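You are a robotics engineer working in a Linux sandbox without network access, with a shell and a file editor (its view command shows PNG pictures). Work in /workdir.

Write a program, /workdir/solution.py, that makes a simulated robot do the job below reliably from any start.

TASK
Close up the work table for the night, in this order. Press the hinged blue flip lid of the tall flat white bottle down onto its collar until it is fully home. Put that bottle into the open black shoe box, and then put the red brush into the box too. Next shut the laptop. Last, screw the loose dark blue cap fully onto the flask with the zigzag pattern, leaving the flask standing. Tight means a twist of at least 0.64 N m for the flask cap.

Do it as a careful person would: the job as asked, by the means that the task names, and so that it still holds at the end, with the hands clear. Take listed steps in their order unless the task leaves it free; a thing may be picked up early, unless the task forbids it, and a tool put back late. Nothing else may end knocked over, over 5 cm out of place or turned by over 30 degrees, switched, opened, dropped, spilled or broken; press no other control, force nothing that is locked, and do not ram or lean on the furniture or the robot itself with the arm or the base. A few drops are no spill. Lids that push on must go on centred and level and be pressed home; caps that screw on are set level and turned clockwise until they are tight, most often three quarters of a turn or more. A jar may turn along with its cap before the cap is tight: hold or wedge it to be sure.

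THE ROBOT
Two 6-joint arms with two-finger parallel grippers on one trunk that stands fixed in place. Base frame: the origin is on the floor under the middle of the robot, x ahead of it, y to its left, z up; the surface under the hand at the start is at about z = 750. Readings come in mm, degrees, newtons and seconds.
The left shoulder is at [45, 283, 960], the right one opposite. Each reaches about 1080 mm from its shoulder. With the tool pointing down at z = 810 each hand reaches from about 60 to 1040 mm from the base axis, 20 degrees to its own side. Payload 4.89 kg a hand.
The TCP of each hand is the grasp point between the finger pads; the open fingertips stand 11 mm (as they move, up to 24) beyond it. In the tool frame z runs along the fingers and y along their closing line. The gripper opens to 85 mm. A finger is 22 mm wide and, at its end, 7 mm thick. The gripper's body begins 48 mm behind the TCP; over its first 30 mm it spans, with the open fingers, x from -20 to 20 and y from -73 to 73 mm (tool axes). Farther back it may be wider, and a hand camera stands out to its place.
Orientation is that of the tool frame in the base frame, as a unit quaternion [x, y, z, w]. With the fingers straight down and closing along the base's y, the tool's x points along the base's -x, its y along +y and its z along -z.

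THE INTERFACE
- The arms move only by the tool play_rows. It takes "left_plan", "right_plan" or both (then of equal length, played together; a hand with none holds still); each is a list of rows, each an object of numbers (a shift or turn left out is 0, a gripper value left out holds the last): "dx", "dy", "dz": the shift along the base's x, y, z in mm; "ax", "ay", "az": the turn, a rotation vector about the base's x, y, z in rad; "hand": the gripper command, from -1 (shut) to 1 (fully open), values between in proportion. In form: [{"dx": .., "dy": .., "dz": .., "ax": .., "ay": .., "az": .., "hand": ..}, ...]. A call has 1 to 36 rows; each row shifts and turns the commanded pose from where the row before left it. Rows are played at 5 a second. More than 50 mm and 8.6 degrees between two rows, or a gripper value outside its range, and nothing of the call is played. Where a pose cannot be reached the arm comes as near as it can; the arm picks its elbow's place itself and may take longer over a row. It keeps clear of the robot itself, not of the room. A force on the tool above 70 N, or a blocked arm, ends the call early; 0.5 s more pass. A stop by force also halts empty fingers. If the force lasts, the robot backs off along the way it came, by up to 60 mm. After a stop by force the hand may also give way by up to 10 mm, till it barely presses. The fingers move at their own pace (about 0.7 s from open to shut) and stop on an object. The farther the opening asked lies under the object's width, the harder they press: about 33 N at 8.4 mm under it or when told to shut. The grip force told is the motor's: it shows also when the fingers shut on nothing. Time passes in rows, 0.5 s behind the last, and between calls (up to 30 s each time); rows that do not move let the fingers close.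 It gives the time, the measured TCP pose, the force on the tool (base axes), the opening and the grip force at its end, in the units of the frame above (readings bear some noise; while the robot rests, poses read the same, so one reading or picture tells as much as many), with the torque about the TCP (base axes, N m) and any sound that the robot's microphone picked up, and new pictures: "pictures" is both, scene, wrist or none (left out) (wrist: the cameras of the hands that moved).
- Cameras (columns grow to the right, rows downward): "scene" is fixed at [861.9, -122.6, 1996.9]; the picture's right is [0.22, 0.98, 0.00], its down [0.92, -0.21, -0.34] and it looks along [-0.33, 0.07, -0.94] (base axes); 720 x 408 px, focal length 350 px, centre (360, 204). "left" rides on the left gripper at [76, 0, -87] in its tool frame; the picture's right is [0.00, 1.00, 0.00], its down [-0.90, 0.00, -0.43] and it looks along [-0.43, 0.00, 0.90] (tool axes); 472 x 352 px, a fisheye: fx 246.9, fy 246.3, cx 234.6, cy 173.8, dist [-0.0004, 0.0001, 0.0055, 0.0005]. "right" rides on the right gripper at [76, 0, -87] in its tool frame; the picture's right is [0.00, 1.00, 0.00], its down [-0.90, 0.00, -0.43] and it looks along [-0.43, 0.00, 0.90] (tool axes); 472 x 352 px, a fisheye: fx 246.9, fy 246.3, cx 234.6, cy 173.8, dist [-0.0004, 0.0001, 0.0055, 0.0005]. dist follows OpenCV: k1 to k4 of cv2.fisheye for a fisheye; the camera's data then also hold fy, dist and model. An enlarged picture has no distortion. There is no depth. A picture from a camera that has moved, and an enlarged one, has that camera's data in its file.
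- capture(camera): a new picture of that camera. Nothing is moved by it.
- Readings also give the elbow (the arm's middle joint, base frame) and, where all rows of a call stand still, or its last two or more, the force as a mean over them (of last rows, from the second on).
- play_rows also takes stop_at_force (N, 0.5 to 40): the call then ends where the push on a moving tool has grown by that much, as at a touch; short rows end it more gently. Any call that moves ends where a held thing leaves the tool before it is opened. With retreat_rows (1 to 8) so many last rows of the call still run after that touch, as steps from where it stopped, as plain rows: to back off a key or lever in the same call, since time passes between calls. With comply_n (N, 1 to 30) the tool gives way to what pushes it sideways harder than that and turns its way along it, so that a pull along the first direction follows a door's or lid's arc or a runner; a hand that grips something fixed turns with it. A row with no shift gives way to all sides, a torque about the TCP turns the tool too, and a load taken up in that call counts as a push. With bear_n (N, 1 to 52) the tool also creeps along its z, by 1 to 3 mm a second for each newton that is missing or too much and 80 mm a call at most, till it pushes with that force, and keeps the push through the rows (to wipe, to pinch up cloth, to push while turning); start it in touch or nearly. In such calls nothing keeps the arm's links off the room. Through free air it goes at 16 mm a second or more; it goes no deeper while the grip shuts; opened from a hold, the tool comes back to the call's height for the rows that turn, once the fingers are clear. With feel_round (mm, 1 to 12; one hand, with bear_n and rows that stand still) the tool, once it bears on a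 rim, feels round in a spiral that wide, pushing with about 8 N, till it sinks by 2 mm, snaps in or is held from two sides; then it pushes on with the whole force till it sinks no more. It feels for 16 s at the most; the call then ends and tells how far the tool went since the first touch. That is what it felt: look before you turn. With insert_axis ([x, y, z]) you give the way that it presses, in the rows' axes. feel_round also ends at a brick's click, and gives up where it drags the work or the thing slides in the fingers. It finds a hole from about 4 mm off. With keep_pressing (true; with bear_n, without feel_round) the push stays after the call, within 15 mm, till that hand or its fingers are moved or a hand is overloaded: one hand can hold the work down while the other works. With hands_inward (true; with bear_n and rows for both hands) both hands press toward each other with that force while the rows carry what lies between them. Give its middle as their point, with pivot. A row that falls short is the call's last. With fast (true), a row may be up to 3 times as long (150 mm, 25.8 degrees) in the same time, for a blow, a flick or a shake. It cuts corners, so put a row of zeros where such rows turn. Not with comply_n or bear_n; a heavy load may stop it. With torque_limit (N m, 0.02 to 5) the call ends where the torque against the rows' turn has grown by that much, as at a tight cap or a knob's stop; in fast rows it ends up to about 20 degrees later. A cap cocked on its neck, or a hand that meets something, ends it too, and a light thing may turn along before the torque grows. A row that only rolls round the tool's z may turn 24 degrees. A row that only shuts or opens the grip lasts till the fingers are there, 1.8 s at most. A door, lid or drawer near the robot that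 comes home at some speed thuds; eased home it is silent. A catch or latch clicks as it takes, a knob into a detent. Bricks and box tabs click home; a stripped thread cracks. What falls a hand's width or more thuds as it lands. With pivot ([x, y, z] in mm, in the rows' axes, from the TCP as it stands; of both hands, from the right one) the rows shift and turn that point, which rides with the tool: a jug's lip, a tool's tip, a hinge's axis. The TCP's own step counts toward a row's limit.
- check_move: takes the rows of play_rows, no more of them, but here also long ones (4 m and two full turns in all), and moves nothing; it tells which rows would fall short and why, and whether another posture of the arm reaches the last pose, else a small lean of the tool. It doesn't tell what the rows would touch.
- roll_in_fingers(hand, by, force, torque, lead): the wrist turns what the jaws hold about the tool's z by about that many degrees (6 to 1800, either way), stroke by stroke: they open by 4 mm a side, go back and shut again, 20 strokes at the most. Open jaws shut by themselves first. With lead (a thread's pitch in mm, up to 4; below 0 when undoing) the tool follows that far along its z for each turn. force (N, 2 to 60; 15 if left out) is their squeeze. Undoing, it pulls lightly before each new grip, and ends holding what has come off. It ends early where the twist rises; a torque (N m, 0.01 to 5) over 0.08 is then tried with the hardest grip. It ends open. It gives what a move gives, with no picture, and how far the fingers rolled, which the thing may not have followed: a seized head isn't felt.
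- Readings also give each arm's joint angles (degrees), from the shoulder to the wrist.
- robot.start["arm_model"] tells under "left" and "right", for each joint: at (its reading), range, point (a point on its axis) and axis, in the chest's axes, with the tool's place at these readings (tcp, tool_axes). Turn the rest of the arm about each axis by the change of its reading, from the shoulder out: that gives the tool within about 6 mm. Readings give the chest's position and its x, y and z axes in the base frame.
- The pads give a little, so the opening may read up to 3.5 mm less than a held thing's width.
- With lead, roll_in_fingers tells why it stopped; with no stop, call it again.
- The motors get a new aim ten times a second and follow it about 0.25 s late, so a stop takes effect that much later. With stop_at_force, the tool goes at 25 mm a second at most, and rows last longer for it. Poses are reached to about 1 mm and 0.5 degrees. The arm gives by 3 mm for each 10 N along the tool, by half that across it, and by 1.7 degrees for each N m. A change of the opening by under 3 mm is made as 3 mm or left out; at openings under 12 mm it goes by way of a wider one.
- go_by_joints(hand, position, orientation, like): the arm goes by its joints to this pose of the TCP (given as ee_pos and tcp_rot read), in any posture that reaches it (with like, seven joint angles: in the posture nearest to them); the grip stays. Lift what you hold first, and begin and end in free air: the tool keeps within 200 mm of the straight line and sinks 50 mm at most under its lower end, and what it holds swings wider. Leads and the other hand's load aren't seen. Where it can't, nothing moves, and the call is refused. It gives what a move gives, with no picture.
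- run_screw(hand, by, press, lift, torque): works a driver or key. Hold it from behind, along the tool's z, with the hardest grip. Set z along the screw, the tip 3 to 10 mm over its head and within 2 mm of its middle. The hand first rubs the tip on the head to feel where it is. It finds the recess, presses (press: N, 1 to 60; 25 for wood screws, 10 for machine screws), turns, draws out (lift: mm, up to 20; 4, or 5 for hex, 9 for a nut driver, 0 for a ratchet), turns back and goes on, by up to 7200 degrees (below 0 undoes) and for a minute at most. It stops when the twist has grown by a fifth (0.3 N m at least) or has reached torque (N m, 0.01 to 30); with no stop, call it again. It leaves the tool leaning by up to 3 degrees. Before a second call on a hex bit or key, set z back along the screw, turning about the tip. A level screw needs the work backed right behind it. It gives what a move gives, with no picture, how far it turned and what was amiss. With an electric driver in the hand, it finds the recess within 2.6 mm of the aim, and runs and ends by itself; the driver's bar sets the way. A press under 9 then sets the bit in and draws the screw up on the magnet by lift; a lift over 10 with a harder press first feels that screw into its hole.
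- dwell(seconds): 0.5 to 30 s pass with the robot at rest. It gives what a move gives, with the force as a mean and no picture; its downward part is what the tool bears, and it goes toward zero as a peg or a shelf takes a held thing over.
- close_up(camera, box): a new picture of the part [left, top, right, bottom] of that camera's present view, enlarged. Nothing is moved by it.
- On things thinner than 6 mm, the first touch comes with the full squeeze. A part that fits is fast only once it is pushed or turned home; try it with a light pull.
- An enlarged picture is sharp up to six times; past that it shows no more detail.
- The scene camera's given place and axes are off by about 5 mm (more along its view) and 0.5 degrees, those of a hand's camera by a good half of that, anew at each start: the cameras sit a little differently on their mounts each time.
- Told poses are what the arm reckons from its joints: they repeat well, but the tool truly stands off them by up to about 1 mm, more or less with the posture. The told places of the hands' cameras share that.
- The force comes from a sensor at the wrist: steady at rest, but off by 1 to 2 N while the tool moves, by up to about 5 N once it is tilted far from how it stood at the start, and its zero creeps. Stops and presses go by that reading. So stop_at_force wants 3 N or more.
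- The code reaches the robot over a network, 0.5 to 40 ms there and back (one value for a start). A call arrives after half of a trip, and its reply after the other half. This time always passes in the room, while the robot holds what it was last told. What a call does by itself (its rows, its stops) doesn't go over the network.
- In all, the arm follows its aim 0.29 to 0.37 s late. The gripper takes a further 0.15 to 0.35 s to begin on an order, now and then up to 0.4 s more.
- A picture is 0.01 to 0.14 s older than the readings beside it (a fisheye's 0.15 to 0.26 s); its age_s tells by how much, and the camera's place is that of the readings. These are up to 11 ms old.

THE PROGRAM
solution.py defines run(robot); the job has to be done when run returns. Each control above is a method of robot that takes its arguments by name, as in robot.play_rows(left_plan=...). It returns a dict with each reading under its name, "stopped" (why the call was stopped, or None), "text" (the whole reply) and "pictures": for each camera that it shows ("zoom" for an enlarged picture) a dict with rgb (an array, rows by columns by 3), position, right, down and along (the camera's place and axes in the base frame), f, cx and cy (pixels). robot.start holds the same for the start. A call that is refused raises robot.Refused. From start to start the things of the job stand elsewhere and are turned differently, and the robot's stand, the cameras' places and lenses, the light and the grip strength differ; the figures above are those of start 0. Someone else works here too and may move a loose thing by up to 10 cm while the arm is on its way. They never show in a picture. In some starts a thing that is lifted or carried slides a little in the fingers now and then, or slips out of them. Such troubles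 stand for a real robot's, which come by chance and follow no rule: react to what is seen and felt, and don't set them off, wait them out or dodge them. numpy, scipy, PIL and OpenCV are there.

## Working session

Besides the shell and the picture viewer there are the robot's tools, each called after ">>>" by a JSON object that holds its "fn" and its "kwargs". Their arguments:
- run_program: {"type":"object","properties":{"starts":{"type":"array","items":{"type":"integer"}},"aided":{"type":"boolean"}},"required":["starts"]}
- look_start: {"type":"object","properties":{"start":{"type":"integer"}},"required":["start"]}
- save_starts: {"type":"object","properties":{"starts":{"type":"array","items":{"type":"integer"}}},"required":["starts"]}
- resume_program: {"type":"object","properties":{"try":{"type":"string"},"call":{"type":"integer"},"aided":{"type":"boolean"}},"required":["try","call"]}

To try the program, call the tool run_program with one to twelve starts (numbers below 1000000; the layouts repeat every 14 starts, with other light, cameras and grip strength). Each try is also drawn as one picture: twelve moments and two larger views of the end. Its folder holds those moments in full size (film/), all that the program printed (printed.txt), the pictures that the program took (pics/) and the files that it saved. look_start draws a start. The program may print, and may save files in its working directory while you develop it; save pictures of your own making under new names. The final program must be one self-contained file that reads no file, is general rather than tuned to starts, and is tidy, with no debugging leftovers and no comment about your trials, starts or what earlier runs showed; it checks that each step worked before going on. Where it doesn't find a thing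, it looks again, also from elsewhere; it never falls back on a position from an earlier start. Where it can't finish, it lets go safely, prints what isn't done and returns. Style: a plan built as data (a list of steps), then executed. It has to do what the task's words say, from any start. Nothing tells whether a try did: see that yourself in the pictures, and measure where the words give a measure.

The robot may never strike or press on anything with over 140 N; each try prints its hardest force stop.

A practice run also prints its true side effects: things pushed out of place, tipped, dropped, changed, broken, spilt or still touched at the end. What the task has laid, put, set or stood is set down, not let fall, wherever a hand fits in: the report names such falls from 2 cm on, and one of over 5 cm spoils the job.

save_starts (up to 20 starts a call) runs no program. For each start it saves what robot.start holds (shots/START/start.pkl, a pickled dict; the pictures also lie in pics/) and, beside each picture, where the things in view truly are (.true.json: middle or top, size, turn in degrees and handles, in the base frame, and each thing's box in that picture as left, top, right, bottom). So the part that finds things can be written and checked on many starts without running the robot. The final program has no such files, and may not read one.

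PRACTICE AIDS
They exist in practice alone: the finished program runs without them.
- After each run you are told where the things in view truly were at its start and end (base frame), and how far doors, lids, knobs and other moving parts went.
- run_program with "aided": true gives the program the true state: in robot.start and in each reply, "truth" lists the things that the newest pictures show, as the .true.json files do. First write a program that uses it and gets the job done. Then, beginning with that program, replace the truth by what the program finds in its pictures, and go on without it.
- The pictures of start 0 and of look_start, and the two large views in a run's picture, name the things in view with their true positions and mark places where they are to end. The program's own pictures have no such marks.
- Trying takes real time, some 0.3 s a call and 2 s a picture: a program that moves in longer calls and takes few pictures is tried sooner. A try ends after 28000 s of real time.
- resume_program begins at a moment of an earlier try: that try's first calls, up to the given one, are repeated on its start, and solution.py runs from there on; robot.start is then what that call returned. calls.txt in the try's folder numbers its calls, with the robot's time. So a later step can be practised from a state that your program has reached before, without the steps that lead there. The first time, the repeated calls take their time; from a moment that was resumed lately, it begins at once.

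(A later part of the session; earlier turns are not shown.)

```bash
cd /workdir && cat src/e_bench.py
```

```text
# --------------------------------------------------------------------------- looking and moving about

class Rack:
    """The drying rack by the table's right edge: a leaning pink leg, and a towel that overhangs the table."""

    LEAN = np.array([-0.02, 0.05, 1.0])

    def __init__(self):
        self.foot = np.array([490, -630, TABLE])  # until it is seen, as near as it can stand to the arm

    def find(self, views):
        feet = grid((380, -850), (700, -560), 6, TABLE)
        legs = [feet + height * self.LEAN for height in range(0, 400, 50)]
        votes = sum(view.sample(view.share(pink) * view.seen, points) for view in views for points in legs)
        if votes.max() > 6:
            self.foot = feet[votes > 0.85 * votes.max()].mean(axis=0)

    def posts(self):
        top = self.foot + 900 * UP
        return np.vstack([[*(top + [-10, 25, 0]), 35], row_of_posts(top + [230, 105, 0], top + [650, 105, 0], 45)])


class Bowl:
    """The wash bowl next to the brush, whose shiny sides do not show in a height map; it is found by its round rim."""

    RIM, RADIUS = TABLE + 96, 112

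    def __init__(self):
        self.middle = None

    def find(self, views, cell=3):
        points = grid(*WORK_AREA, cell, self.RIM)
        trust = [view.sample(view.seen, points) * view.steepness(points) ** 4 for view in views]
        seen = sum(weight * edges(view, points) for weight, view in zip(trust, views)) / (sum(trust) + 0.05)
        reach = self.RADIUS // cell + 3
        offsets = grid((-reach, -reach), (reach + 1, reach + 1), 1, 0) @ [cell, cell * 1j, 0]
        rim = np.exp(-((np.abs(offsets) - self.RADIUS) / 2) ** 2 + 2j * np.angle(offsets))
        votes = (cv2.filter2D(seen.real, -1, rim.real) + cv2.filter2D(seen.imag, -1, rim.imag)) / np.abs(rim).sum()
        if votes.max() > 0.4:
            self.middle = points.reshape(-1, 3)[votes.argmax()]

    def posts(self):
        return np.zeros((0, 4)) if self.middle is None else np.array([[*self.middle, self.RADIUS + 1]])


class Bench:
    """What is known of the table, with the looks that keep it up to date and the moves that rely on it."""

    SURVEY = [(400, 400), (400, 130), (640, 130), (770, 130), (610, 350)]  # places of the left hand, mirrored for the right

    def __init__(self, robot):
        self.rig = Rig(robot)
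        self.arms = self.rig.arms
        self.things = [Box(), Bottle(), Brush(), Laptop(), Flask(), Cap()]
        self.box, self.bottle, self.brush, self.laptop, self.flask, self.cap = self.things
        self.fallen = FallenBottle(self.bottle)
        unknown = grid((400, WORK_AREA[0][1]), WORK_AREA[1], 80, TABLE + 260).reshape(-1, 3)
        self.clutter = np.column_stack([unknown, np.full(len(unknown), 60)])
        self.rack, self.bowl = Rack(), Bowl()
        self.overview, self.accounted = [], None  # the last survey's views, and the known things' posts at that time
        self.inland, self.spare = None, None  # how far each cell of the work area lies from the table's edge, and from the clutter

    def obstacles(self, *without):
        """Posts of the known things that stand on and by the table, and posts of the clutter."""
        skipped = [*without, *(arm.held for arm in self.arms if arm.grasp is not None)]
        known = [thing.posts() for thing in (*self.things, self.fallen) if thing.place is not None and thing not in skipped]
        return np.vstack([self.rack.posts(), self.bowl.posts(), *known]), self.clutter

    def on_table_or_box(self, points):
        return (looked_up(self.inland, points) > 20) | (self.box.place is not None and self.box.beyond(points) < 0)

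    def go(self, arm, goal, step=40.0):
        """Take a hand to a pose through free air; the other arm steps aside unless it holds something."""
        if arm.other.held is None:
            self.park(arm.other)
        self.travel(arm, goal, step)

    def travel(self, arm, goal, step=40.0):
        poses = arm.find_route(arm.pose, goal, self.obstacles(), arm.other.body())
        if poses is None:
            raise Failed(f"the {arm.name} arm has no free way")
        if not arm.follow(poses, step):
            raise Failed(f"the {arm.name} arm was stopped on its way")

    def park(self, arm):
        if np.linalg.norm(arm.pose[0] - arm.parking[0]) > 20:
            self.travel(arm, arm.parking)

    def picture(self, arm):
        self.rig.call("dwell", seconds=0.5)
        picture = self.rig.call("capture", camera=arm.name)["pictures"][arm.name]
        return View(picture, np.vstack([each.body() for each in self.arms]))

    def close_up(self, arm, view, point, radius):
        """An enlarged, unmasked picture of what lies round a point of the hand's present view."""
        half = view.focal[0] * radius / np.linalg.norm(point - view.origin)
        middle = np.clip(view.project(point), half, np.array(view.seen.shape[::-1]) - half)
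        box = [int(edge) for edge in (*(middle - half), *(middle + half))]
        picture = self.rig.call("close_up", camera=arm.name, box=box)["pictures"]["zoom"]
        return View(picture, [])

    def survey(self, things, shift=0):
        """Look over the whole table with both hands; find the things and map the clutter. Returns those not seen."""
        views = []
        for arm in sorted(self.arms, key=lambda arm: np.linalg.norm(arm.pose[0] - arm.parking[0]), reverse=True):
            if arm.held is None:
                for x, y in self.SURVEY:
                    pose = np.array([x - shift, (y - shift) * arm.outward, TABLE + 410]), pointing(-shift / 2 * arm.outward)
                    if arm.room([pose], self.obstacles(), WIDEST, other=arm.other.resting()).min() > MARGIN:
                        self.go(arm, pose)
                        arm.open(WIDEST)
                        views.append(self.picture(arm))
        outline, tops = heights(views)
        table = np.zeros(tops.shape, np.uint8)
        cv2.fillConvexPoly(table, cv2.convexHull(cv2.findNonZero(ndimage.binary_opening(outline == TABLE, iterations=6).astype(np.uint8))), 1)
        self.inland = depth_within(table)
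        self.rack.find(views)
        self.bowl.find(views)
        missing = [thing for thing in things if not thing.find(views, self.on_table_or_box)]
        self.overview, self.accounted = views, self.obstacles()[0]
        self.clutter = self.clutter_of(outline, tops)
        points = grid(*WORK_AREA, CELL, TABLE)
        covered = sum(view.sample(view.share(bare), points) for view in views) < 1.5
        covered[covered] = (cdist(points[covered][:, :2], self.accounted[:, :2]) > self.accounted[:, 3] + 20).all(axis=1)
        self.spare = depth_within(table & ~ndimage.binary_opening(covered, np.ones((2, 2))))
        return missing

    def clutter_of(self, outline, tops):
        """Posts for whatever two height maps show on the table besides the known things."""
        tops = ndimage.maximum_filter(np.where(tops > TABLE + 90, outline, tops), 2)
        cells = (tops > TABLE + 30) & (self.inland > 25) & (np.indices(tops.shape) % 2 == 0).all(axis=0)
        posts = np.column_stack([grid(*WORK_AREA, CELL, TABLE)[cells][:, :2], tops[cells], np.where(tops[cells] > TABLE + 140, 14, 7)])
        known = np.vstack([self.accounted, self.obstacles()[0]])
        reach = known[:, 3] + np.where(known[:, 2] > TABLE + 60, 30, 14)
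        posts = posts[(cdist(posts[:, :2], known[:, :2]) > reach).all(axis=1)]
        return posts if self.box.place is None else posts[self.box.beyond(posts) > 50]

    def refine_clutter(self, thing, views):
        """Map the clutter round a thing anew, with close views added."""
        self.bowl.find(self.overview + views)
        old, new = self.clutter, self.clutter_of(*heights(self.overview + views))
        far, near = (cdist(posts[:, :2], [thing.place[:2]])[:, 0] for posts in (old, new))
        self.clutter = np.vstack([old[far > 130], new[near <= 130]])

    def viewpoints(self, arm, thing, hidden):
        """Up to three poses, turned well apart, from which a hand's camera sees the thing, freely or partly hidden."""
        middle, poses = thing.middle(thing.place), []
        obstacles, screens = self.obstacles(), self.obstacles(thing)[0]
        other = arm.other.resting()
        for side in thing.vantages(arm.bearing(middle)):
            for yaw, lean, farther in side:
                rot = pointing(yaw, lean)
                eye = middle - (thing.distance + farther) * rot @ unit([-0.25, 0, 1])
                sight = np.column_stack([np.linspace(eye, middle + 30 * unit(eye - middle), 16), np.full(16, 12)])
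                pose = eye - rot @ arm.camera, rot
                free = arm.reaches([pose], 14) and arm.room([pose], obstacles, WIDEST, other=other).min() >= MARGIN
                if free and (hidden or gap_to_posts(sight, screens) > 0):
                    poses.append(pose)
                    break
        poses = [poses[k] for k in sorted({0, len(poses) // 2, len(poses) - 1})] if poses else []
        return poses[::-1] if poses and np.trace(poses[-1][1].T @ arm.pose[1]) > np.trace(poses[0][1].T @ arm.pose[1]) else poses

    def views_of(self, thing):
        """Pictures of a thing's place from close by, taken with the nearer hand that has room there."""
        idle = sorted((arm for arm in self.arms if arm.held is None), key=lambda arm: apart(arm.model.base, thing.place))
        views = []
        for hidden, arm in itertools.product((False, True), idle):
            for pose in self.viewpoints(arm, thing, hidden):
                self.go(arm, pose)
                arm.open(WIDEST)
                views.append(self.picture(arm))
            if views:
                break
        return views

    def look_at(self, thing):
        """Find the thing anew from close by; if it is not there, look over the table for it."""
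        for attempt in range(5):
            views, was = self.views_of(thing), thing.position
            found = bool(views) and thing.find(views)
            if found and apart(was, thing.place) < 40 and any(thing.still_there(view) for view in views[-1:]):
                return views
            if not found and attempt:
                self.survey([thing], 25 * (attempt - 1))
        thing.lost = True
        raise Failed(f"the {thing.name} cannot be seen clearly")

    def confirm(self, arm, thing, tolerance=11.0):
        """Make sure, just before a touch, that the thing is where it was seen."""
        view = self.picture(arm)
        if thing.shown_by(view) and not thing.still_there(view, tolerance):
            thing.find([view])
            raise Failed(f"the {thing.name} is no longer where it was")

    def rating(self, arm, poses, opening, *without, load=None, other=None):
        """How much room a hand has in these poses; minus infinity if it would touch something."""
        obstacles = self.obstacles(*without)[0], self.clutter[self.clutter[:, 2] > TABLE + 75]
        known, clutter = arm.room(poses, obstacles, opening, load, arm.other.resting() if other is None else other)
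        if known < 3 or clutter < 0:
            return -math.inf
        slack = min(arm.model.slack(arm.model.solve(*pose)) for pose in poses)
        stretch = max(apart(poses[0][0], arm.model.base) - 650, 0)
        tried = sum(any(alike(pose, shunned) for pose in poses) for shunned in arm.shunned)
        free = min(2 * known, MARGIN) + min(3 * clutter - 2 * MARGIN, MARGIN) + 0.1 * min(known, clutter)
        return free + 0.2 * min(slack, 30) - 0.04 * stretch - 60 * tried


def ranked(choices):
    """The possible ones among (rating, ...) tuples, best first."""
    return sorted((choice for choice in choices if choice[0] > -math.inf), key=lambda choice: -choice[0])


def best(choices, what):
    """The choice with the highest rating, without that."""
    choices = ranked(choices)
    if not choices:
        raise Failed(f"there is no room to {what}")
    return choices[0][1:]
```

```bash
cd /workdir && cat src/f_steps.py
```

```text
# --------------------------------------------------------------------------- picking up and setting down

def grip(bench, arm, thing, pose, eyes=None, sign=None):
    """From the standoff feel the way to a pose, looking at each stage whether the thing is still there, and shut the jaws on it."""
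    start = arm.pose
    try:
        for distance in np.linspace(thing.standoff, 0, math.ceil(thing.standoff / 34) + 1)[1:]:
            bench.confirm(eyes or arm, sign or thing)
            if distance == 0 and thing is bench.fallen:  # the jaws hardly pass it, so their tips centre it first
                arm.squeeze()
                arm.open(thing.opening)
            if not arm.follow([backed(pose, distance)], 10, stop_at_force=4):
                arm.shunned.append(pose)
                raise Failed(f"the fingers met something on their way to the {thing.name}")
        bench.confirm(eyes or arm, sign or thing)
        if not thing.widths[0] <= arm.squeeze() <= thing.widths[1]:
            raise Failed(f"the jaws shut to {arm.opening:.0f} mm, not on the {thing.name}")
    except Failed:
        arm.open(thing.opening)
        arm.follow([start], 15)
        raise


def lift(bench, arm, thing, grasp):
    """Lift the gripped thing clear."""
    pose = composed(thing.frame(), grasp)
    arm.holds(thing, grasp)
    way = [backed(pose, 10), backed(pose, thing.standoff)] if thing.backs_out and pose[1][2, 2] > -0.99 else [raised(pose, 10)]
    if arm.follow(way[:1], 5):
        arm.follow([*way[1:], clear_above(bench, arm, way[-1], thing.least_lift)], 20)
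    still_held(arm)


def pick(bench, arm, thing, grasp):
    """Take the thing with a grasp given in its frame."""
    pose = composed(thing.frame(), grasp)
    arm.open(thing.opening)
    bench.go(arm, backed(pose, thing.standoff))
    grip(bench, arm, thing, pose)
    lift(bench, arm, thing, grasp)


def still_held(arm):
    """Raise Failed if the jaws have lost their load, and note where it was last."""
    thing = arm.held
    if not thing.widths[0] <= arm.opening <= thing.widths[1]:
        position, axes = composed(arm.pose, inverse(arm.grasp))
        thing.put_at([*position[:2], azimuth(axes[:, 1]) - 90][:len(thing.place)])
        thing.lost = True
        arm.holds(None)
        arm.open(thing.release)
        raise Failed(f"the {thing.name} slipped out of the fingers")


def clear_above(bench, arm, pose, least=30):
    """The lowest pose straight above at which hand and load have the full margin to the known things."""
    poses = [raised(pose, height) for height in range(least, 260, 15)]
    gaps = [arm.room([each], bench.obstacles(), arm.opening, arm.load)[0] for each in poses]
    return poses[int(np.argmax(np.minimum(gaps, MARGIN + 5)))]


def can_carry(bench, arm, thing, grasp, place):
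    """Whether there is a free way to a place for a thing that the hand holds or is about to take."""
    taken = arm.held is thing
    arm.holds(thing, grasp)
    start = arm.pose if taken else clear_above(bench, arm, composed(thing.frame(), grasp), thing.least_lift)
    goal = clear_above(bench, arm, composed(thing.frame(place), grasp))
    poses = arm.direct_route(start, goal, bench.obstacles(), arm.other.resting())
    if not taken:
        arm.holds(None)
    return poses is not None


def carry(bench, arm, goal):
    """Take the held thing to a pose; it stays low over the bare table for as much of the way as it can."""
    def free(pose):
        over_table = (looked_up(bench.spare, placed(arm.load, pose)) > 25).all()
        return over_table and arm.room([pose], bench.obstacles(), arm.opening, arm.load, arm.other.body()).min() >= MARGIN

    start = arm.pose
    low = list(itertools.takewhile(free, arm.route(start, (at(goal[0], start[0][2]), goal[1]), 0)))
    try:
        if start[0][2] < goal[0][2] and low and arm.reaches([start, *low]):
            if arm.direct_route(low[-1], goal, bench.obstacles(), arm.other.body()) and not arm.follow(low, 28):
                raise Failed(f"the {arm.name} arm was stopped on its way")
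        bench.go(arm, goal, 28)
    finally:
        still_held(arm)


def set_down(arm, place):
    """From above a place, lower the held thing until it stands, let go and draw back."""
    thing = arm.held
    pose = composed(thing.frame(place), arm.grasp)
    above = arm.pose
    if above[0][2] > pose[0][2] + 20:
        arm.follow([raised(pose, 20)], 10, stop_at_force=4)
        still_held(arm)
    stands = arm.touch(raised(pose, -12), 3, 4)
    still_held(arm)
    if arm.pose[0][2] > pose[0][2] + (thing.slide + 15 if stands else 0):
        arm.shunned.append(pose)
        arm.follow([above], 15)
        still_held(arm)
        raise Failed(f"the {thing.name} could not be lowered all the way")
    arm.open(thing.release)
    arm.holds(None)
    if place is not None:
        thing.put_at(place)
    arm.follow([backed(arm.pose, thing.standoff)], 15)


def rate_place(bench, arm, thing, grasp, place, other=None):
    pose = composed(thing.frame(place), grasp)
    load = placed(thing.balls(), inverse(grasp))
    if not arm.reaches([raised(pose, height) for height in range(0, 201, 40)]):
        return -math.inf
    drawn_back = bench.rating(arm, [backed(pose, thing.standoff), raised(pose, 110)], thing.release, thing, other=other)
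    return min(bench.rating(arm, [pose], thing.release, thing, load=load, other=other), drawn_back)


def free_places(bench, thing):
    """Places on the bare table with room all round, nearest first."""
    points = sorted(grid(*WORK_AREA, CELL, TABLE)[::5, ::5][bench.spare[::5, ::5] > 30], key=lambda point: apart(point, thing.place))
    posts = np.vstack(bench.obstacles(thing))
    turns = [[thing.place[2] + turned] for turned in (0, -45, 45, -90, 90, -135, 135, 180)] if len(thing.place) > 2 else [[]]
    for point, direction in itertools.product(points, turns):
        place = (*point[:2], *direction)
        balls = placed(thing.balls(), thing.frame(place))
        roomy = (looked_up(bench.spare, balls) > 30) & (looked_up(bench.inland, balls) > 50) & (bench.box.beyond(balls, bench.box.home) > 50)
        if roomy.all() and gap_to_posts(balls, posts) >= 35:
            yield place


def from_above(arm, thing):
    """A few ways (bonus, arm, grasp) to take a thing with the fingers straight down."""
    upright = [grasp for _, grasp in thing.grasps() if grasp[1][2, 2] < -0.99]
    return [(0, arm, grasp) for grasp in upright[::max(len(upright) // 4, 1)]]


def rate_again(bench, thing, place, ways, other=None):
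    """How easily the thing could be taken from a place in one of some ways."""
    return max((bonus + rate_place(bench, arm, thing, grasp, place, arm.other.parked if other is None else other)
                for bonus, arm, grasp in ways), default=0)


def lay_down(bench, arm, ways=None):
    """Put the held thing on a free place of the table where it is easy to take again, or else back where it came from."""
    thing, choices = arm.held, []
    places = list(free_places(bench, thing))
    for place in places[::len(places) // 200 * 2 + 1]:
        rating = rate_place(bench, arm, thing, arm.grasp, place) - 0.03 * apart(place, thing.place)
        if rating > -math.inf:
            choices.append((rating + max(rate_again(bench, thing, place, ways or from_above(arm, thing)), -200), place))
    place = next((place for _, place in ranked(choices)[:12] if can_carry(bench, arm, thing, arm.grasp, place)), None)
    pose = composed(thing.frame(place), arm.grasp)
    carry(bench, arm, clear_above(bench, arm, pose, int(np.clip(arm.pose[0][2] - pose[0][2], 30, thing.slide + 15))))
    set_down(arm, place)


def rated_grasps(bench, thing):
    """(rating, arm, grasp) of the ways to take a thing, best first."""
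    found = []
    for arm, (bonus, grasp) in itertools.product(bench.arms, thing.grasps()):
        pose = composed(thing.frame(), grasp)
        poses = [backed(pose, distance) for distance in (0, thing.standoff / 2, thing.standoff)]
        if bench.rating(arm, [pose], thing.widths[1], thing) > -math.inf:  # nothing else gets between the jaws
            found.append((bonus + bench.rating(arm, poses, thing.opening, thing), arm, grasp))
    return ranked(found)


def rated_berths(bench, arm, thing, grasp):
    """(rating, place) in the box, best first; places far from the things that are still to be handled are preferred."""
    later = [other.place for other in (bench.brush, bench.flask) if other is not thing]
    return ranked((rate_place(bench, arm, thing, grasp, berth) + 0.02 * min(apart(berth, place) - 400 for place in later)
                   + 0.1 * (apart(berth, bench.box.place) - thing.off_middle), berth)
                  for berth in thing.berths(bench.box))


def ways_out(bench, thing):
    """(rating, shifts) of straight ways over the table that lead the thing to where a hand fits round it."""
    posts, (origin, axes) = np.vstack(bench.obstacles(thing)), thing.frame()
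    hands = [placed(gripper_balls(thing.opening), grasp) for _, grasp in thing.grasps()[:4]]
    for turned, distance in itertools.product(range(-180, 180, 10), (20, 40, 70, 100, 130, 160, 190)):
        shifts = np.linspace(0, distance, 7)[:, None] * heading(thing.place[2] + turned)
        gaps = [gap_to_posts(placed(thing.balls(), (origin + shift, axes)), posts) for shift in shifts]
        squeezed = max(min(gaps[0], 10) - min(gaps), 0)
        if squeezed < 15 and looked_up(bench.inland, thing.position + shifts).min() > 80:
            room = max(gap_to_posts(placed(hand, (origin + shifts[-1], axes)), posts) for hand in hands)
            yield min(gaps[-1], MARGIN) + room - 3 * squeezed - 0.1 * abs(turned) - 0.05 * distance, shifts


def rated_presses(bench, thing):
    """(rating, arm, pose) of the ways to put the shut fingertips on a lying thing, best first."""
    found, leans = [], (0, -2, 2, -15, 15, -25, 25)  # leaning fingers press with an edge
    for arm, (along, aside, height), yaw, lean in itertools.product(bench.arms, thing.top_spots, (90, -90, 0, 180), leans):
        spot, rot = composed((at(thing.place, TABLE), turn(UP, thing.place[2])), ([along, aside, height], pointing(yaw, lean)))
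        pose = spot - rot @ [11 * np.sign(lean), 0, fingertip(0)], rot
        found.append((bench.rating(arm, [pose, backed(pose, 70)], 0, thing) - 0.4 * abs(lean) - 0.3 * abs(aside), arm, pose))
    return ranked(found)


def draw_out(bench, thing):
    """Press the shut fingertips on a lying thing and slide it over the table to where there is room to grip it."""
    ways, choices = ranked(ways_out(bench, thing)), []
    for rating, arm, (position, rot) in rated_presses(bench, thing)[:40]:
        for gain, shifts in ways:
            poses = [(position + shift, rot) for shift in shifts]
            room = bench.rating(arm, poses, 0, thing)
            if room > -math.inf:
                choices.append((gain + (rating + room) / 2, arm, poses))
                break
    arm, poses = best(choices, f"slide the {thing.name} out")
    bench.go(arm, backed(poses[0], 120))
    arm.squeeze()
    try:
        if not arm.touch(backed(poses[0], -10), 4, 3) or arm.pose[0][2] > poses[0][0][2] + 8:
            arm.shunned.append(poses[0])
            raise Failed(f"the fingers did not come down on the {thing.name}")
        arm.shift(poses[-1][0] - poses[0][0], 5, bear_n=thing.press, insert_axis=[0, 0, -1], stop_at_force=thing.press + 7)
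        thing.move_to(thing.place + at(arm.pose[0] - poses[0][0], 0))
    finally:
        arm.follow([backed(arm.pose, 120)], 15)


def ways_to_take(bench, thing):
    """Look at the thing and rate its grasps; where it lies too cramped for all of them, slide it out first."""
    for slides_left in (2, 1, 0):
        bench.refine_clutter(thing, bench.look_at(thing))
        grasps = rated_grasps(bench, thing)
        if not slides_left or not thing.top_spots or any(each[0] > CRAMPED for each in grasps):
            return grasps
        draw_out(bench, thing)


def into_box(bench, thing, ways):
    """(rating, arm, grasp, berth) for some ways to take a thing, marked down as they lack room in the box; best first."""
    return ranked((rating + 3 * min(room - ROOMY, 0), arm, grasp, berth)
                  for rating, arm, grasp in ways for room, berth in rated_berths(bench, arm, thing, grasp)[:2])


def put_in_box(bench, thing):
    """Put a thing into the box; first move it to a free place if no grasp suits both where it is and the box."""
    bench.look_at(bench.box)
    for patience in (thing.patience, thing.patience, math.inf):
        grasps = ways_to_take(bench, thing)
        if not grasps and bench.box.contains(thing):
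            return
        for rating, arm, grasp, berth in into_box(bench, thing, grasps[:16]):
            if rating > grasps[0][0] - patience and can_carry(bench, arm, thing, grasp, berth):
                pick(bench, arm, thing, grasp)
                carry(bench, arm, clear_above(bench, arm, composed(thing.frame(berth), grasp)))
                set_down(arm, berth)
                return
        wanted = into_box(bench, thing, [(bonus, arm, grasp) for arm in bench.arms for bonus, grasp in thing.grasps()])
        arm, grasp = best(grasps, f"take the {thing.name}")
        pick(bench, arm, thing, grasp)
        lay_down(bench, arm, [way[:3] for way in wanted[:8]])
    raise Failed(f"there is no room to put the {thing.name} into the box")


def is_in_box(bench, thing):
    bench.look_at(bench.box)
    bench.look_at(thing)
    return bench.box.contains(thing)


def slide_box(bench, place):
    """Pinch one of the box's walls and slide it to a place."""
    box, choices = bench.box, []
    frames = [(at(each, TABLE), turn(UP, each[2])) for each in np.linspace(box.place, place, 7)]
    for arm, (x, y), flip in itertools.product(bench.arms, ((0, 91), (0, -91), (151, 0), (-151, 0)), (0, 180)):
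        poses = [composed(frame, (np.array([x, y, 112.0]), pointing(flip + 90 * bool(x)))) for frame in frames]
        choices.append((bench.rating(arm, [raised(poses[0], 80), *poses], 40, box), arm, poses))
    arm, poses = best(choices, "grip the box")
    bench.go(arm, raised(poses[0], 80))
    arm.open(40)
    try:
        if not arm.follow(poses[:1], 10, stop_at_force=4):
            raise Failed("the fingers met something on their way to the box's wall")
        arm.squeeze()
        arm.follow(poses[1:], 5, stop_at_force=15)
        box.move_to(place)
    finally:
        arm.open(40)
        arm.shift(80 * UP, 15)


def undo_fall(bench):
    """Find the lost bottle, stand it up if it lies, and slide the box back if the bottle has pushed it."""
    bottle, fallen, box = bench.bottle, bench.fallen, bench.box
    box.home, fallen.place = box.place if box.home is None else box.home, None
    for shift in (0, 30, 60):
        missing = bench.survey([box, bottle, bench.brush, fallen], shift)
        if bottle not in missing or fallen not in missing:
            break
    else:
        raise Failed("the bottle cannot be found")
    if bottle in missing:
        bottle.place = None
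        arm, grasp = best(ways_to_take(bench, fallen), "take the fallen bottle")
        pick(bench, arm, fallen, grasp)
        lay_down(bench, arm)
        if bottle.place is None:
            raise Failed("there is no room to stand the bottle up")
    fallen.place = None
    for _ in range(3):
        bench.look_at(box)
        turned = wrap(box.home[2] - box.place[2], 180)
        if apart(box.home, box.place) < 25 and abs(turned) < 12:
            break
        slide_box(bench, [*box.home[:2], box.place[2] + turned])
    box.home, bottle.lost = None, False
    if not flip_lid_is_shut(bench):
        shut_flip_lid(bench)


# --------------------------------------------------------------------------- the two lids

def shut_flip_lid(bench):
    """Tip the lid over with the flat side of the shut fingers, then press it home."""
    bottle = bench.bottle
    bench.look_at(bottle)
    forward = heading(bottle.place[2])
    first = float(np.clip(bottle.place[3] + 10, 25, 90))
    points = [bottle.on_lid(bottle.place, angle, 32, 8) - 11 * forward + fingertip(0) * UP for angle in np.linspace(first, 18, 6)]
    points.insert(0, points[0] - 22 * forward - 5 * UP if first > 75 else points[0] + 12 * (UP - forward))
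    choices = []
    for arm, (bonus, way) in itertools.product(bench.arms, ((5, 180), (0, 0))):
        poses = [(point, pointing(bottle.place[2] + way)) for point in [points[0] + 60 * UP, *points]]
        choices.append((bonus + bench.rating(arm, poses, 0, bottle), arm, poses))
    arm, poses = best(choices, "reach the flip lid")
    bench.go(arm, poses[0])
    bench.confirm(arm, bottle)
    arm.squeeze()
    try:
        if not arm.follow(poses[1:2], 10, stop_at_force=4):
            raise Failed("the fingers met something behind the flip lid")
        bench.confirm(arm, bottle)
        arm.follow(poses[2:], 4)
        if arm.shift(-22 * UP, 2, stop_at_force=4):
            raise Failed("the fingers found no lid to press")
        arm.play([{"dx": 0.0}] * 8, bear_n=36)
        above = arm.pose[0][2] - fingertip(0) - (bottle.level + 10)
    finally:
        arm.follow([(at(arm.pose[0], poses[0][0][2]), arm.pose[1])], 15)
    print(f"  the flip lid was pressed down to {above:+.1f} mm from home")
    if abs(above) > 2.5:
        raise Failed("the flip lid did not go home")


def flip_lid_is_shut(bench):
    bench.look_at(bench.bottle)
    return bench.bottle.place[3] < Bottle.SHUT


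def shut_laptop(bench):
    """Push the back of the lid along its arc with the shut fingers, and press it down at the end."""
    laptop = bench.laptop
    bench.look_at(laptop)

    def pose(angle, out, aside, last_lean):
        along, across, back = laptop.lid_axes(laptop.place, angle)
        lean = np.interp(angle, [0, 70], [last_lean, 0])
        rot = pointing(laptop.place[2], lean)
        edge = [-11 * math.tanh((angle - lean) / 10), 0, fingertip(0)]
        return laptop.position + out * along + aside * across + 6 * back - rot @ edge, rot

    choices = []
    for arm, out, aside, last_lean in itertools.product(bench.arms, (190, 160), (0, -50, 50, -100, 100), (25, 40)):
        poses = [pose(angle, out, aside, last_lean) for angle in np.linspace(max(laptop.place[3], laptop.OPEN) + 16, 7, 13)]
        poses.insert(0, raised(poses[0], 85))
        choices.append((bench.rating(arm, poses, 0, laptop) - 0.03 * abs(aside) + 0.1 * out, arm, poses))
    arm, poses = best(choices, "reach the laptop's lid")
    bench.go(arm, poses[0])
    bench.confirm(arm, laptop, 18)
    arm.squeeze()
    try:
        if not arm.follow(poses[1:2], 10, stop_at_force=5) or not arm.follow(poses[2:], 10, stop_at_force=25):
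            raise Failed("the hand met something while it pushed the laptop's lid")
        arm.shift(-45 * UP, 3, stop_at_force=10)
        above = placed(gripper_balls(0), arm.pose)[:, 2].min() - 7 - (TABLE + 24)
    finally:
        arm.shift(60 * UP, 15)
    print(f"  the laptop's lid was pressed down to {above:+.1f} mm from shut")
    laptop.place[3] = 0
    if not -3 < above < 6:
        raise Failed("the laptop's lid did not come down onto its base")


def laptop_is_shut(bench):
    bench.look_at(bench.laptop)
    return bench.laptop.place[3] < 12
```

```bash
cd /workdir && cat src/g_cap.py src/h_plan.py
```

```text
# --------------------------------------------------------------------------- the flask's cap

def beside_mouth(bench, arm):
    """Poses half a turn round the flask from which the camera looks down into the mouth; there is room at the first and the last."""
    flask, choices = bench.flask, []
    for first in (-80, -105, -130, -55):
        yaws = arm.bearing(flask.position) + first + np.linspace(0, 180, 5)
        poses = [(flask.position + 70 * heading(yaw) + 70 * UP, pointing(yaw)) for yaw in yaws]
        room = min(bench.rating(arm, [pose, raised(pose, 60)], WIDEST, flask, bench.cap, other=arm.other.parked) for pose in poses[::4])
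        choices.append((room - 0.4 * abs(first + 80), poses))
    return max(choices, key=lambda choice: choice[0])[1]


def stroke(arm, flask, height=25):
    """Poses on the cap through one clockwise stroke of the wrist."""
    return [(flask.position + height * UP, pointing(arm.bearing(flask.position) + turned)) for turned in range(100, -121, -20)]


def rated_holds(bench, holder):
    """(rating, holder, pose) of the ways to hold the flask from the side, out of the way of the hand that turns."""
    flask, turner = bench.flask, holder.other
    turns, looks = stroke(turner, flask)[::2], beside_mouth(bench, turner)
    turning = min(bench.rating(turner, [pose, raised(pose, 60)], WIDEST, flask, bench.cap) for pose in turns + looks[::4])
    if turning == -math.inf:
        return []
    swept = np.vstack([turner.balls(pose, WIDEST) for pose in turns + looks if turner.reaches([pose])])
    over_cap = np.array([[*bench.cap.place, TABLE + 400, 90]])
    found = []
    for yaw, lean in itertools.product(range(0, 360, 10), (68, 60)):
        pose = backed((at(flask.place, TABLE + 110), pointing(yaw, lean)), 3)
        poses = [backed(pose, distance) for distance in np.linspace(0, flask.standoff, 4)]
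        rating = bench.rating(holder, poses, WIDEST, flask, other=swept) + 0.3 * lean + turning
        if rating > -math.inf:
            rating += 0.3 * max(gap_to_posts(holder.balls(pose, WIDEST), over_cap), 0)
        found.append((rating - 0.03 * apart(turner.model.base, bench.cap.place), holder, pose))
    return found


def hold_flask(bench, holder, pose):
    """Grip the flask while the other hand's camera watches it from above."""
    flask = bench.flask
    holder.open(WIDEST)
    bench.travel(holder, backed(pose, flask.standoff))
    grip(bench, holder, flask, pose, holder.other, bench.cap if bench.cap.floor > TABLE else flask)
    holder.holds(flask)


def release_flask(holder):
    holder.open(WIDEST)
    holder.follow([backed(holder.pose, holder.held.standoff)], 15)
    holder.holds(None)


def measure_mouth(bench, arm):
    """Look into the flask from two opposite sides; its true middle lies between the two sightings."""
    flask, sightings = bench.flask, []
    for pose in beside_mouth(bench, arm)[::4]:
        bench.go(arm, pose)
        sightings.append(flask.mouth(bench.close_up(arm, bench.picture(arm), flask.position, 55)))
        if sightings[-1] is None or apart(sightings[-1], flask.place) > 12:
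            raise Failed("the flask's mouth cannot be seen clearly")
    flask.move_to(np.mean(sightings, axis=0)[:2])


def take_cap(bench, arm):
    """Grip the cap twice, a quarter turn apart if there is room, so that it lies centred between the fingers, and lift it."""
    cap, choices = bench.cap, []
    for (_, grasp), quarter in itertools.product(cap.grasps(), (90, -90, 45, -45, 0)):
        poses = [composed(cap.frame(), (grasp[0], turn(UP, quarter * part) @ grasp[1])) for part in (1, 0.5, 0)]
        wrist = abs(wrap(azimuth(-poses[-1][1][:, 0]) - arm.bearing(cap.position) - 100))
        bonus = 0.5 * abs(quarter) - 0.03 * wrist
        choices.append((bonus + bench.rating(arm, [backed(poses[0], cap.standoff), *poses], WIDEST, cap), poses, grasp))
    poses, grasp = best(choices, "take the cap")
    bench.go(arm, backed(poses[0], cap.standoff))
    grip(bench, arm, cap, poses[0])
    arm.open(WIDEST)
    arm.follow(poses[1:])
    arm.squeeze()
    lift(bench, arm, cap, grasp)


def set_cap_on(bench, arm):
    """Lower the held cap onto the mouth."""
    flask = bench.flask
    carry(bench, arm, stroke(arm, flask, 62)[0])
    arm.follow(stroke(arm, flask, 48)[:1], 7)
    still_held(arm)
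    arm.settle(stroke(arm, flask, 48)[0], 0.3)
    touched = arm.touch(stroke(arm, flask, 12)[0], 2, 5)
    still_held(arm)
    if not touched:
        raise Failed("the cap did not come down on the flask")
    arm.holds(None)
    bench.cap.rest_on(flask.place, flask.level)


def wind(arm, cap, degrees, rows, **options):
    """Turn the gripped cap clockwise and count how far; True if nothing stopped the hand."""
    before = arm.pose[1][:, 0]
    free = arm.play([{"az": -math.radians(degrees / rows)}] * rows, **options)
    cap.turned += degrees / 2 + wrap(-angle_about(UP, before, arm.pose[1][:, 0]) - degrees / 2)
    return free


def regrip(bench, arm):
    """Open the jaws, swing the wrist back to the beginning of a stroke and grip the cap again."""
    poses = stroke(arm, bench.flask)
    arm.open(WIDEST)
    arm.follow(poses[int(np.argmax([np.trace(pose[1].T @ arm.pose[1]) for pose in poses]))::-1])
    zero = arm.twist()
    if not bench.cap.widths[0] <= arm.squeeze() <= bench.cap.widths[1]:
        raise Failed(f"the jaws shut to {arm.opening:.0f} mm, not on the cap")
    return zero


def tighten(arm, cap, zero, twist, degrees):
    """Turn the cap slowly by some degrees at most; True if it resisted with that twist."""
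    wind(arm, cap, degrees, 30, torque_limit=max(twist - (arm.twist() - zero), 0.1))
    return "torque" in (arm.rig.state["stopped"] or "")


def turn_cap(bench, arm):
    """Run the cap down stroke by stroke until it resists, then tighten it; returns the highest twist that it met."""
    cap, met = bench.cap, 0.0
    for _ in range(5):
        free = wind(arm, cap, 220, 36, bear_n=6, torque_limit=SEATED)
        zero = regrip(bench, arm)
        if not free:
            met = SEATED
            if any(tighten(arm, cap, zero, TIGHT, 18) for _ in range(3)):
                return SNUG if tighten(arm, cap, zero, SNUG, 10) else TIGHT
        if cap.turned > 600 and not met:
            break
    return met


def take_cap_off(bench, arm):
    """Turn a badly seated cap back and lift it off, unless it holds fast."""
    cap = bench.cap
    arm.open(WIDEST)
    arm.follow(stroke(arm, bench.flask))
    arm.squeeze()
    wind(arm, cap, -220, 36)
    if arm.shift(40 * UP, 4, stop_at_force=8):
        cap.rest_on(cap.place, TABLE)
        arm.holds(cap, (21.5 * UP, arm.pose[1]))


def find_cap(bench):
    """Look at the cap; one that was lost over the flask may have stayed on its mouth."""
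    cap, flask = bench.cap, bench.flask
    if cap.lost and apart(cap.place, flask.place) < 30:
        cap.rest_on(flask.place, flask.level)
        views = bench.views_of(cap)
        if not views or not cap.find(views) or apart(cap.place, flask.place) > 15:
            cap.rest_on(flask.place, TABLE)
    cap.lost = False
    bench.refine_clutter(cap, bench.look_at(cap))


def screw_cap_on(bench):
    """One hand holds the flask; the other sets the cap on and turns it tight."""
    flask, cap = bench.flask, bench.cap
    find_cap(bench)
    on_flask = cap.floor > TABLE
    if on_flask:
        flask.move_to(cap.place)
    else:
        bench.refine_clutter(flask, bench.look_at(flask))
    holder, pose = best([hold for arm in bench.arms for hold in rated_holds(bench, arm)], "hold the flask and turn the cap")
    arm, ways = holder.other, from_above(holder.other, cap)
    if not on_flask and rate_again(bench, cap, cap.place, ways) < 30:
        mover, grasp = best(rated_grasps(bench, cap), "take the cap")
        pick(bench, mover, cap, grasp)
        lay_down(bench, mover, ways)
        bench.look_at(cap)
    bench.go(arm, beside_mouth(bench, arm)[0])
    hold_flask(bench, holder, pose)
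    if on_flask:
        bench.go(arm, stroke(arm, flask, 25 + cap.standoff)[0])
        grip(bench, arm, cap, stroke(arm, flask)[0])
    else:
        measure_mouth(bench, arm)
        if rate_again(bench, cap, cap.place, ways, holder.body()) < 30:  # the holding arm makes way while the cap is fetched
            release_flask(holder)
        take_cap(bench, arm)
        set_cap_on(bench, arm)
    try:
        if holder.held is None:
            hold_flask(bench, holder, pose)
        twist = turn_cap(bench, arm)
        if not twist or cap.turned < 200:
            take_cap_off(bench, arm)
            raise Failed("the cap did not run onto its thread")
    finally:
        if arm.held is None:
            arm.open(WIDEST)
            arm.shift(60 * UP, 15)
    release_flask(holder)
    if twist < TIGHT:
        raise Failed("the cap is not tight")
    print(f"  the cap met a twist of {twist} N m after {cap.turned:.0f} degrees")


def cap_is_on(bench):
    bench.look_at(bench.cap)
    return bench.cap.floor > TABLE and apart(bench.cap.place, bench.flask.place) < 15


# --------------------------------------------------------------------------- the plan

def find_everything(bench):
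    missing = bench.things
    for shift in (0, 30, 60):
        missing = missing and bench.survey(missing, shift)
    if missing:
        raise Failed("not found: " + ", ".join(thing.name for thing in missing))


def let_go(bench):
    """Empty the hands: the flask stays where it stands, anything else is laid down."""
    for arm in bench.arms:
        if arm.held is bench.flask:
            release_flask(arm)
    for arm in bench.arms:
        if arm.held is not None:
            lay_down(bench, arm)


def clear_hands(bench):
    for arm in sorted(bench.arms, key=lambda arm: -arm.pose[0][2]):
        bench.park(arm)


Step = collections.namedtuple("Step", "task act check")

PLAN = [
    Step("find the things on the table", find_everything, None),
    Step("press the bottle's flip lid home", shut_flip_lid, flip_lid_is_shut),
    Step("put the bottle into the box", lambda bench: put_in_box(bench, bench.bottle), lambda bench: is_in_box(bench, bench.bottle)),
    Step("put the brush into the box", lambda bench: put_in_box(bench, bench.brush), lambda bench: is_in_box(bench, bench.brush)),
    Step("shut the laptop", shut_laptop, laptop_is_shut),
    Step("screw the cap onto the flask", screw_cap_on, cap_is_on),
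    Step("take the hands clear", clear_hands, None),
]


def carry_out(bench, step):
    """Attempt a step until its check passes; True if it did."""
    for attempt in range(ATTEMPTS):
        try:
            let_go(bench)
            if attempt % 4 == 3 and bench.overview:  # the map of the clutter may be at fault
                bench.survey([], 4 * attempt)
            if bench.bottle.lost and step is not PLAN[-1]:
                undo_fall(bench)
            step.act(bench)
            if step.check is None or step.check(bench):
                return True
            print("  the check shows that it is not done")
        except (Failed, bench.rig.robot.Refused) as trouble:
            print(f"  {trouble}")
    return False


def run(robot):
    bench = Bench(robot)
    for number, step in enumerate(PLAN):
        print(f"{number + 1}. {step.task}")
        if not carry_out(bench, step):
            carry_out(bench, PLAN[-1])
            print("Not done: " + "; ".join(each.task for each in PLAN[number:-1] or PLAN[-1:]))
            return
    print("Done.")
```

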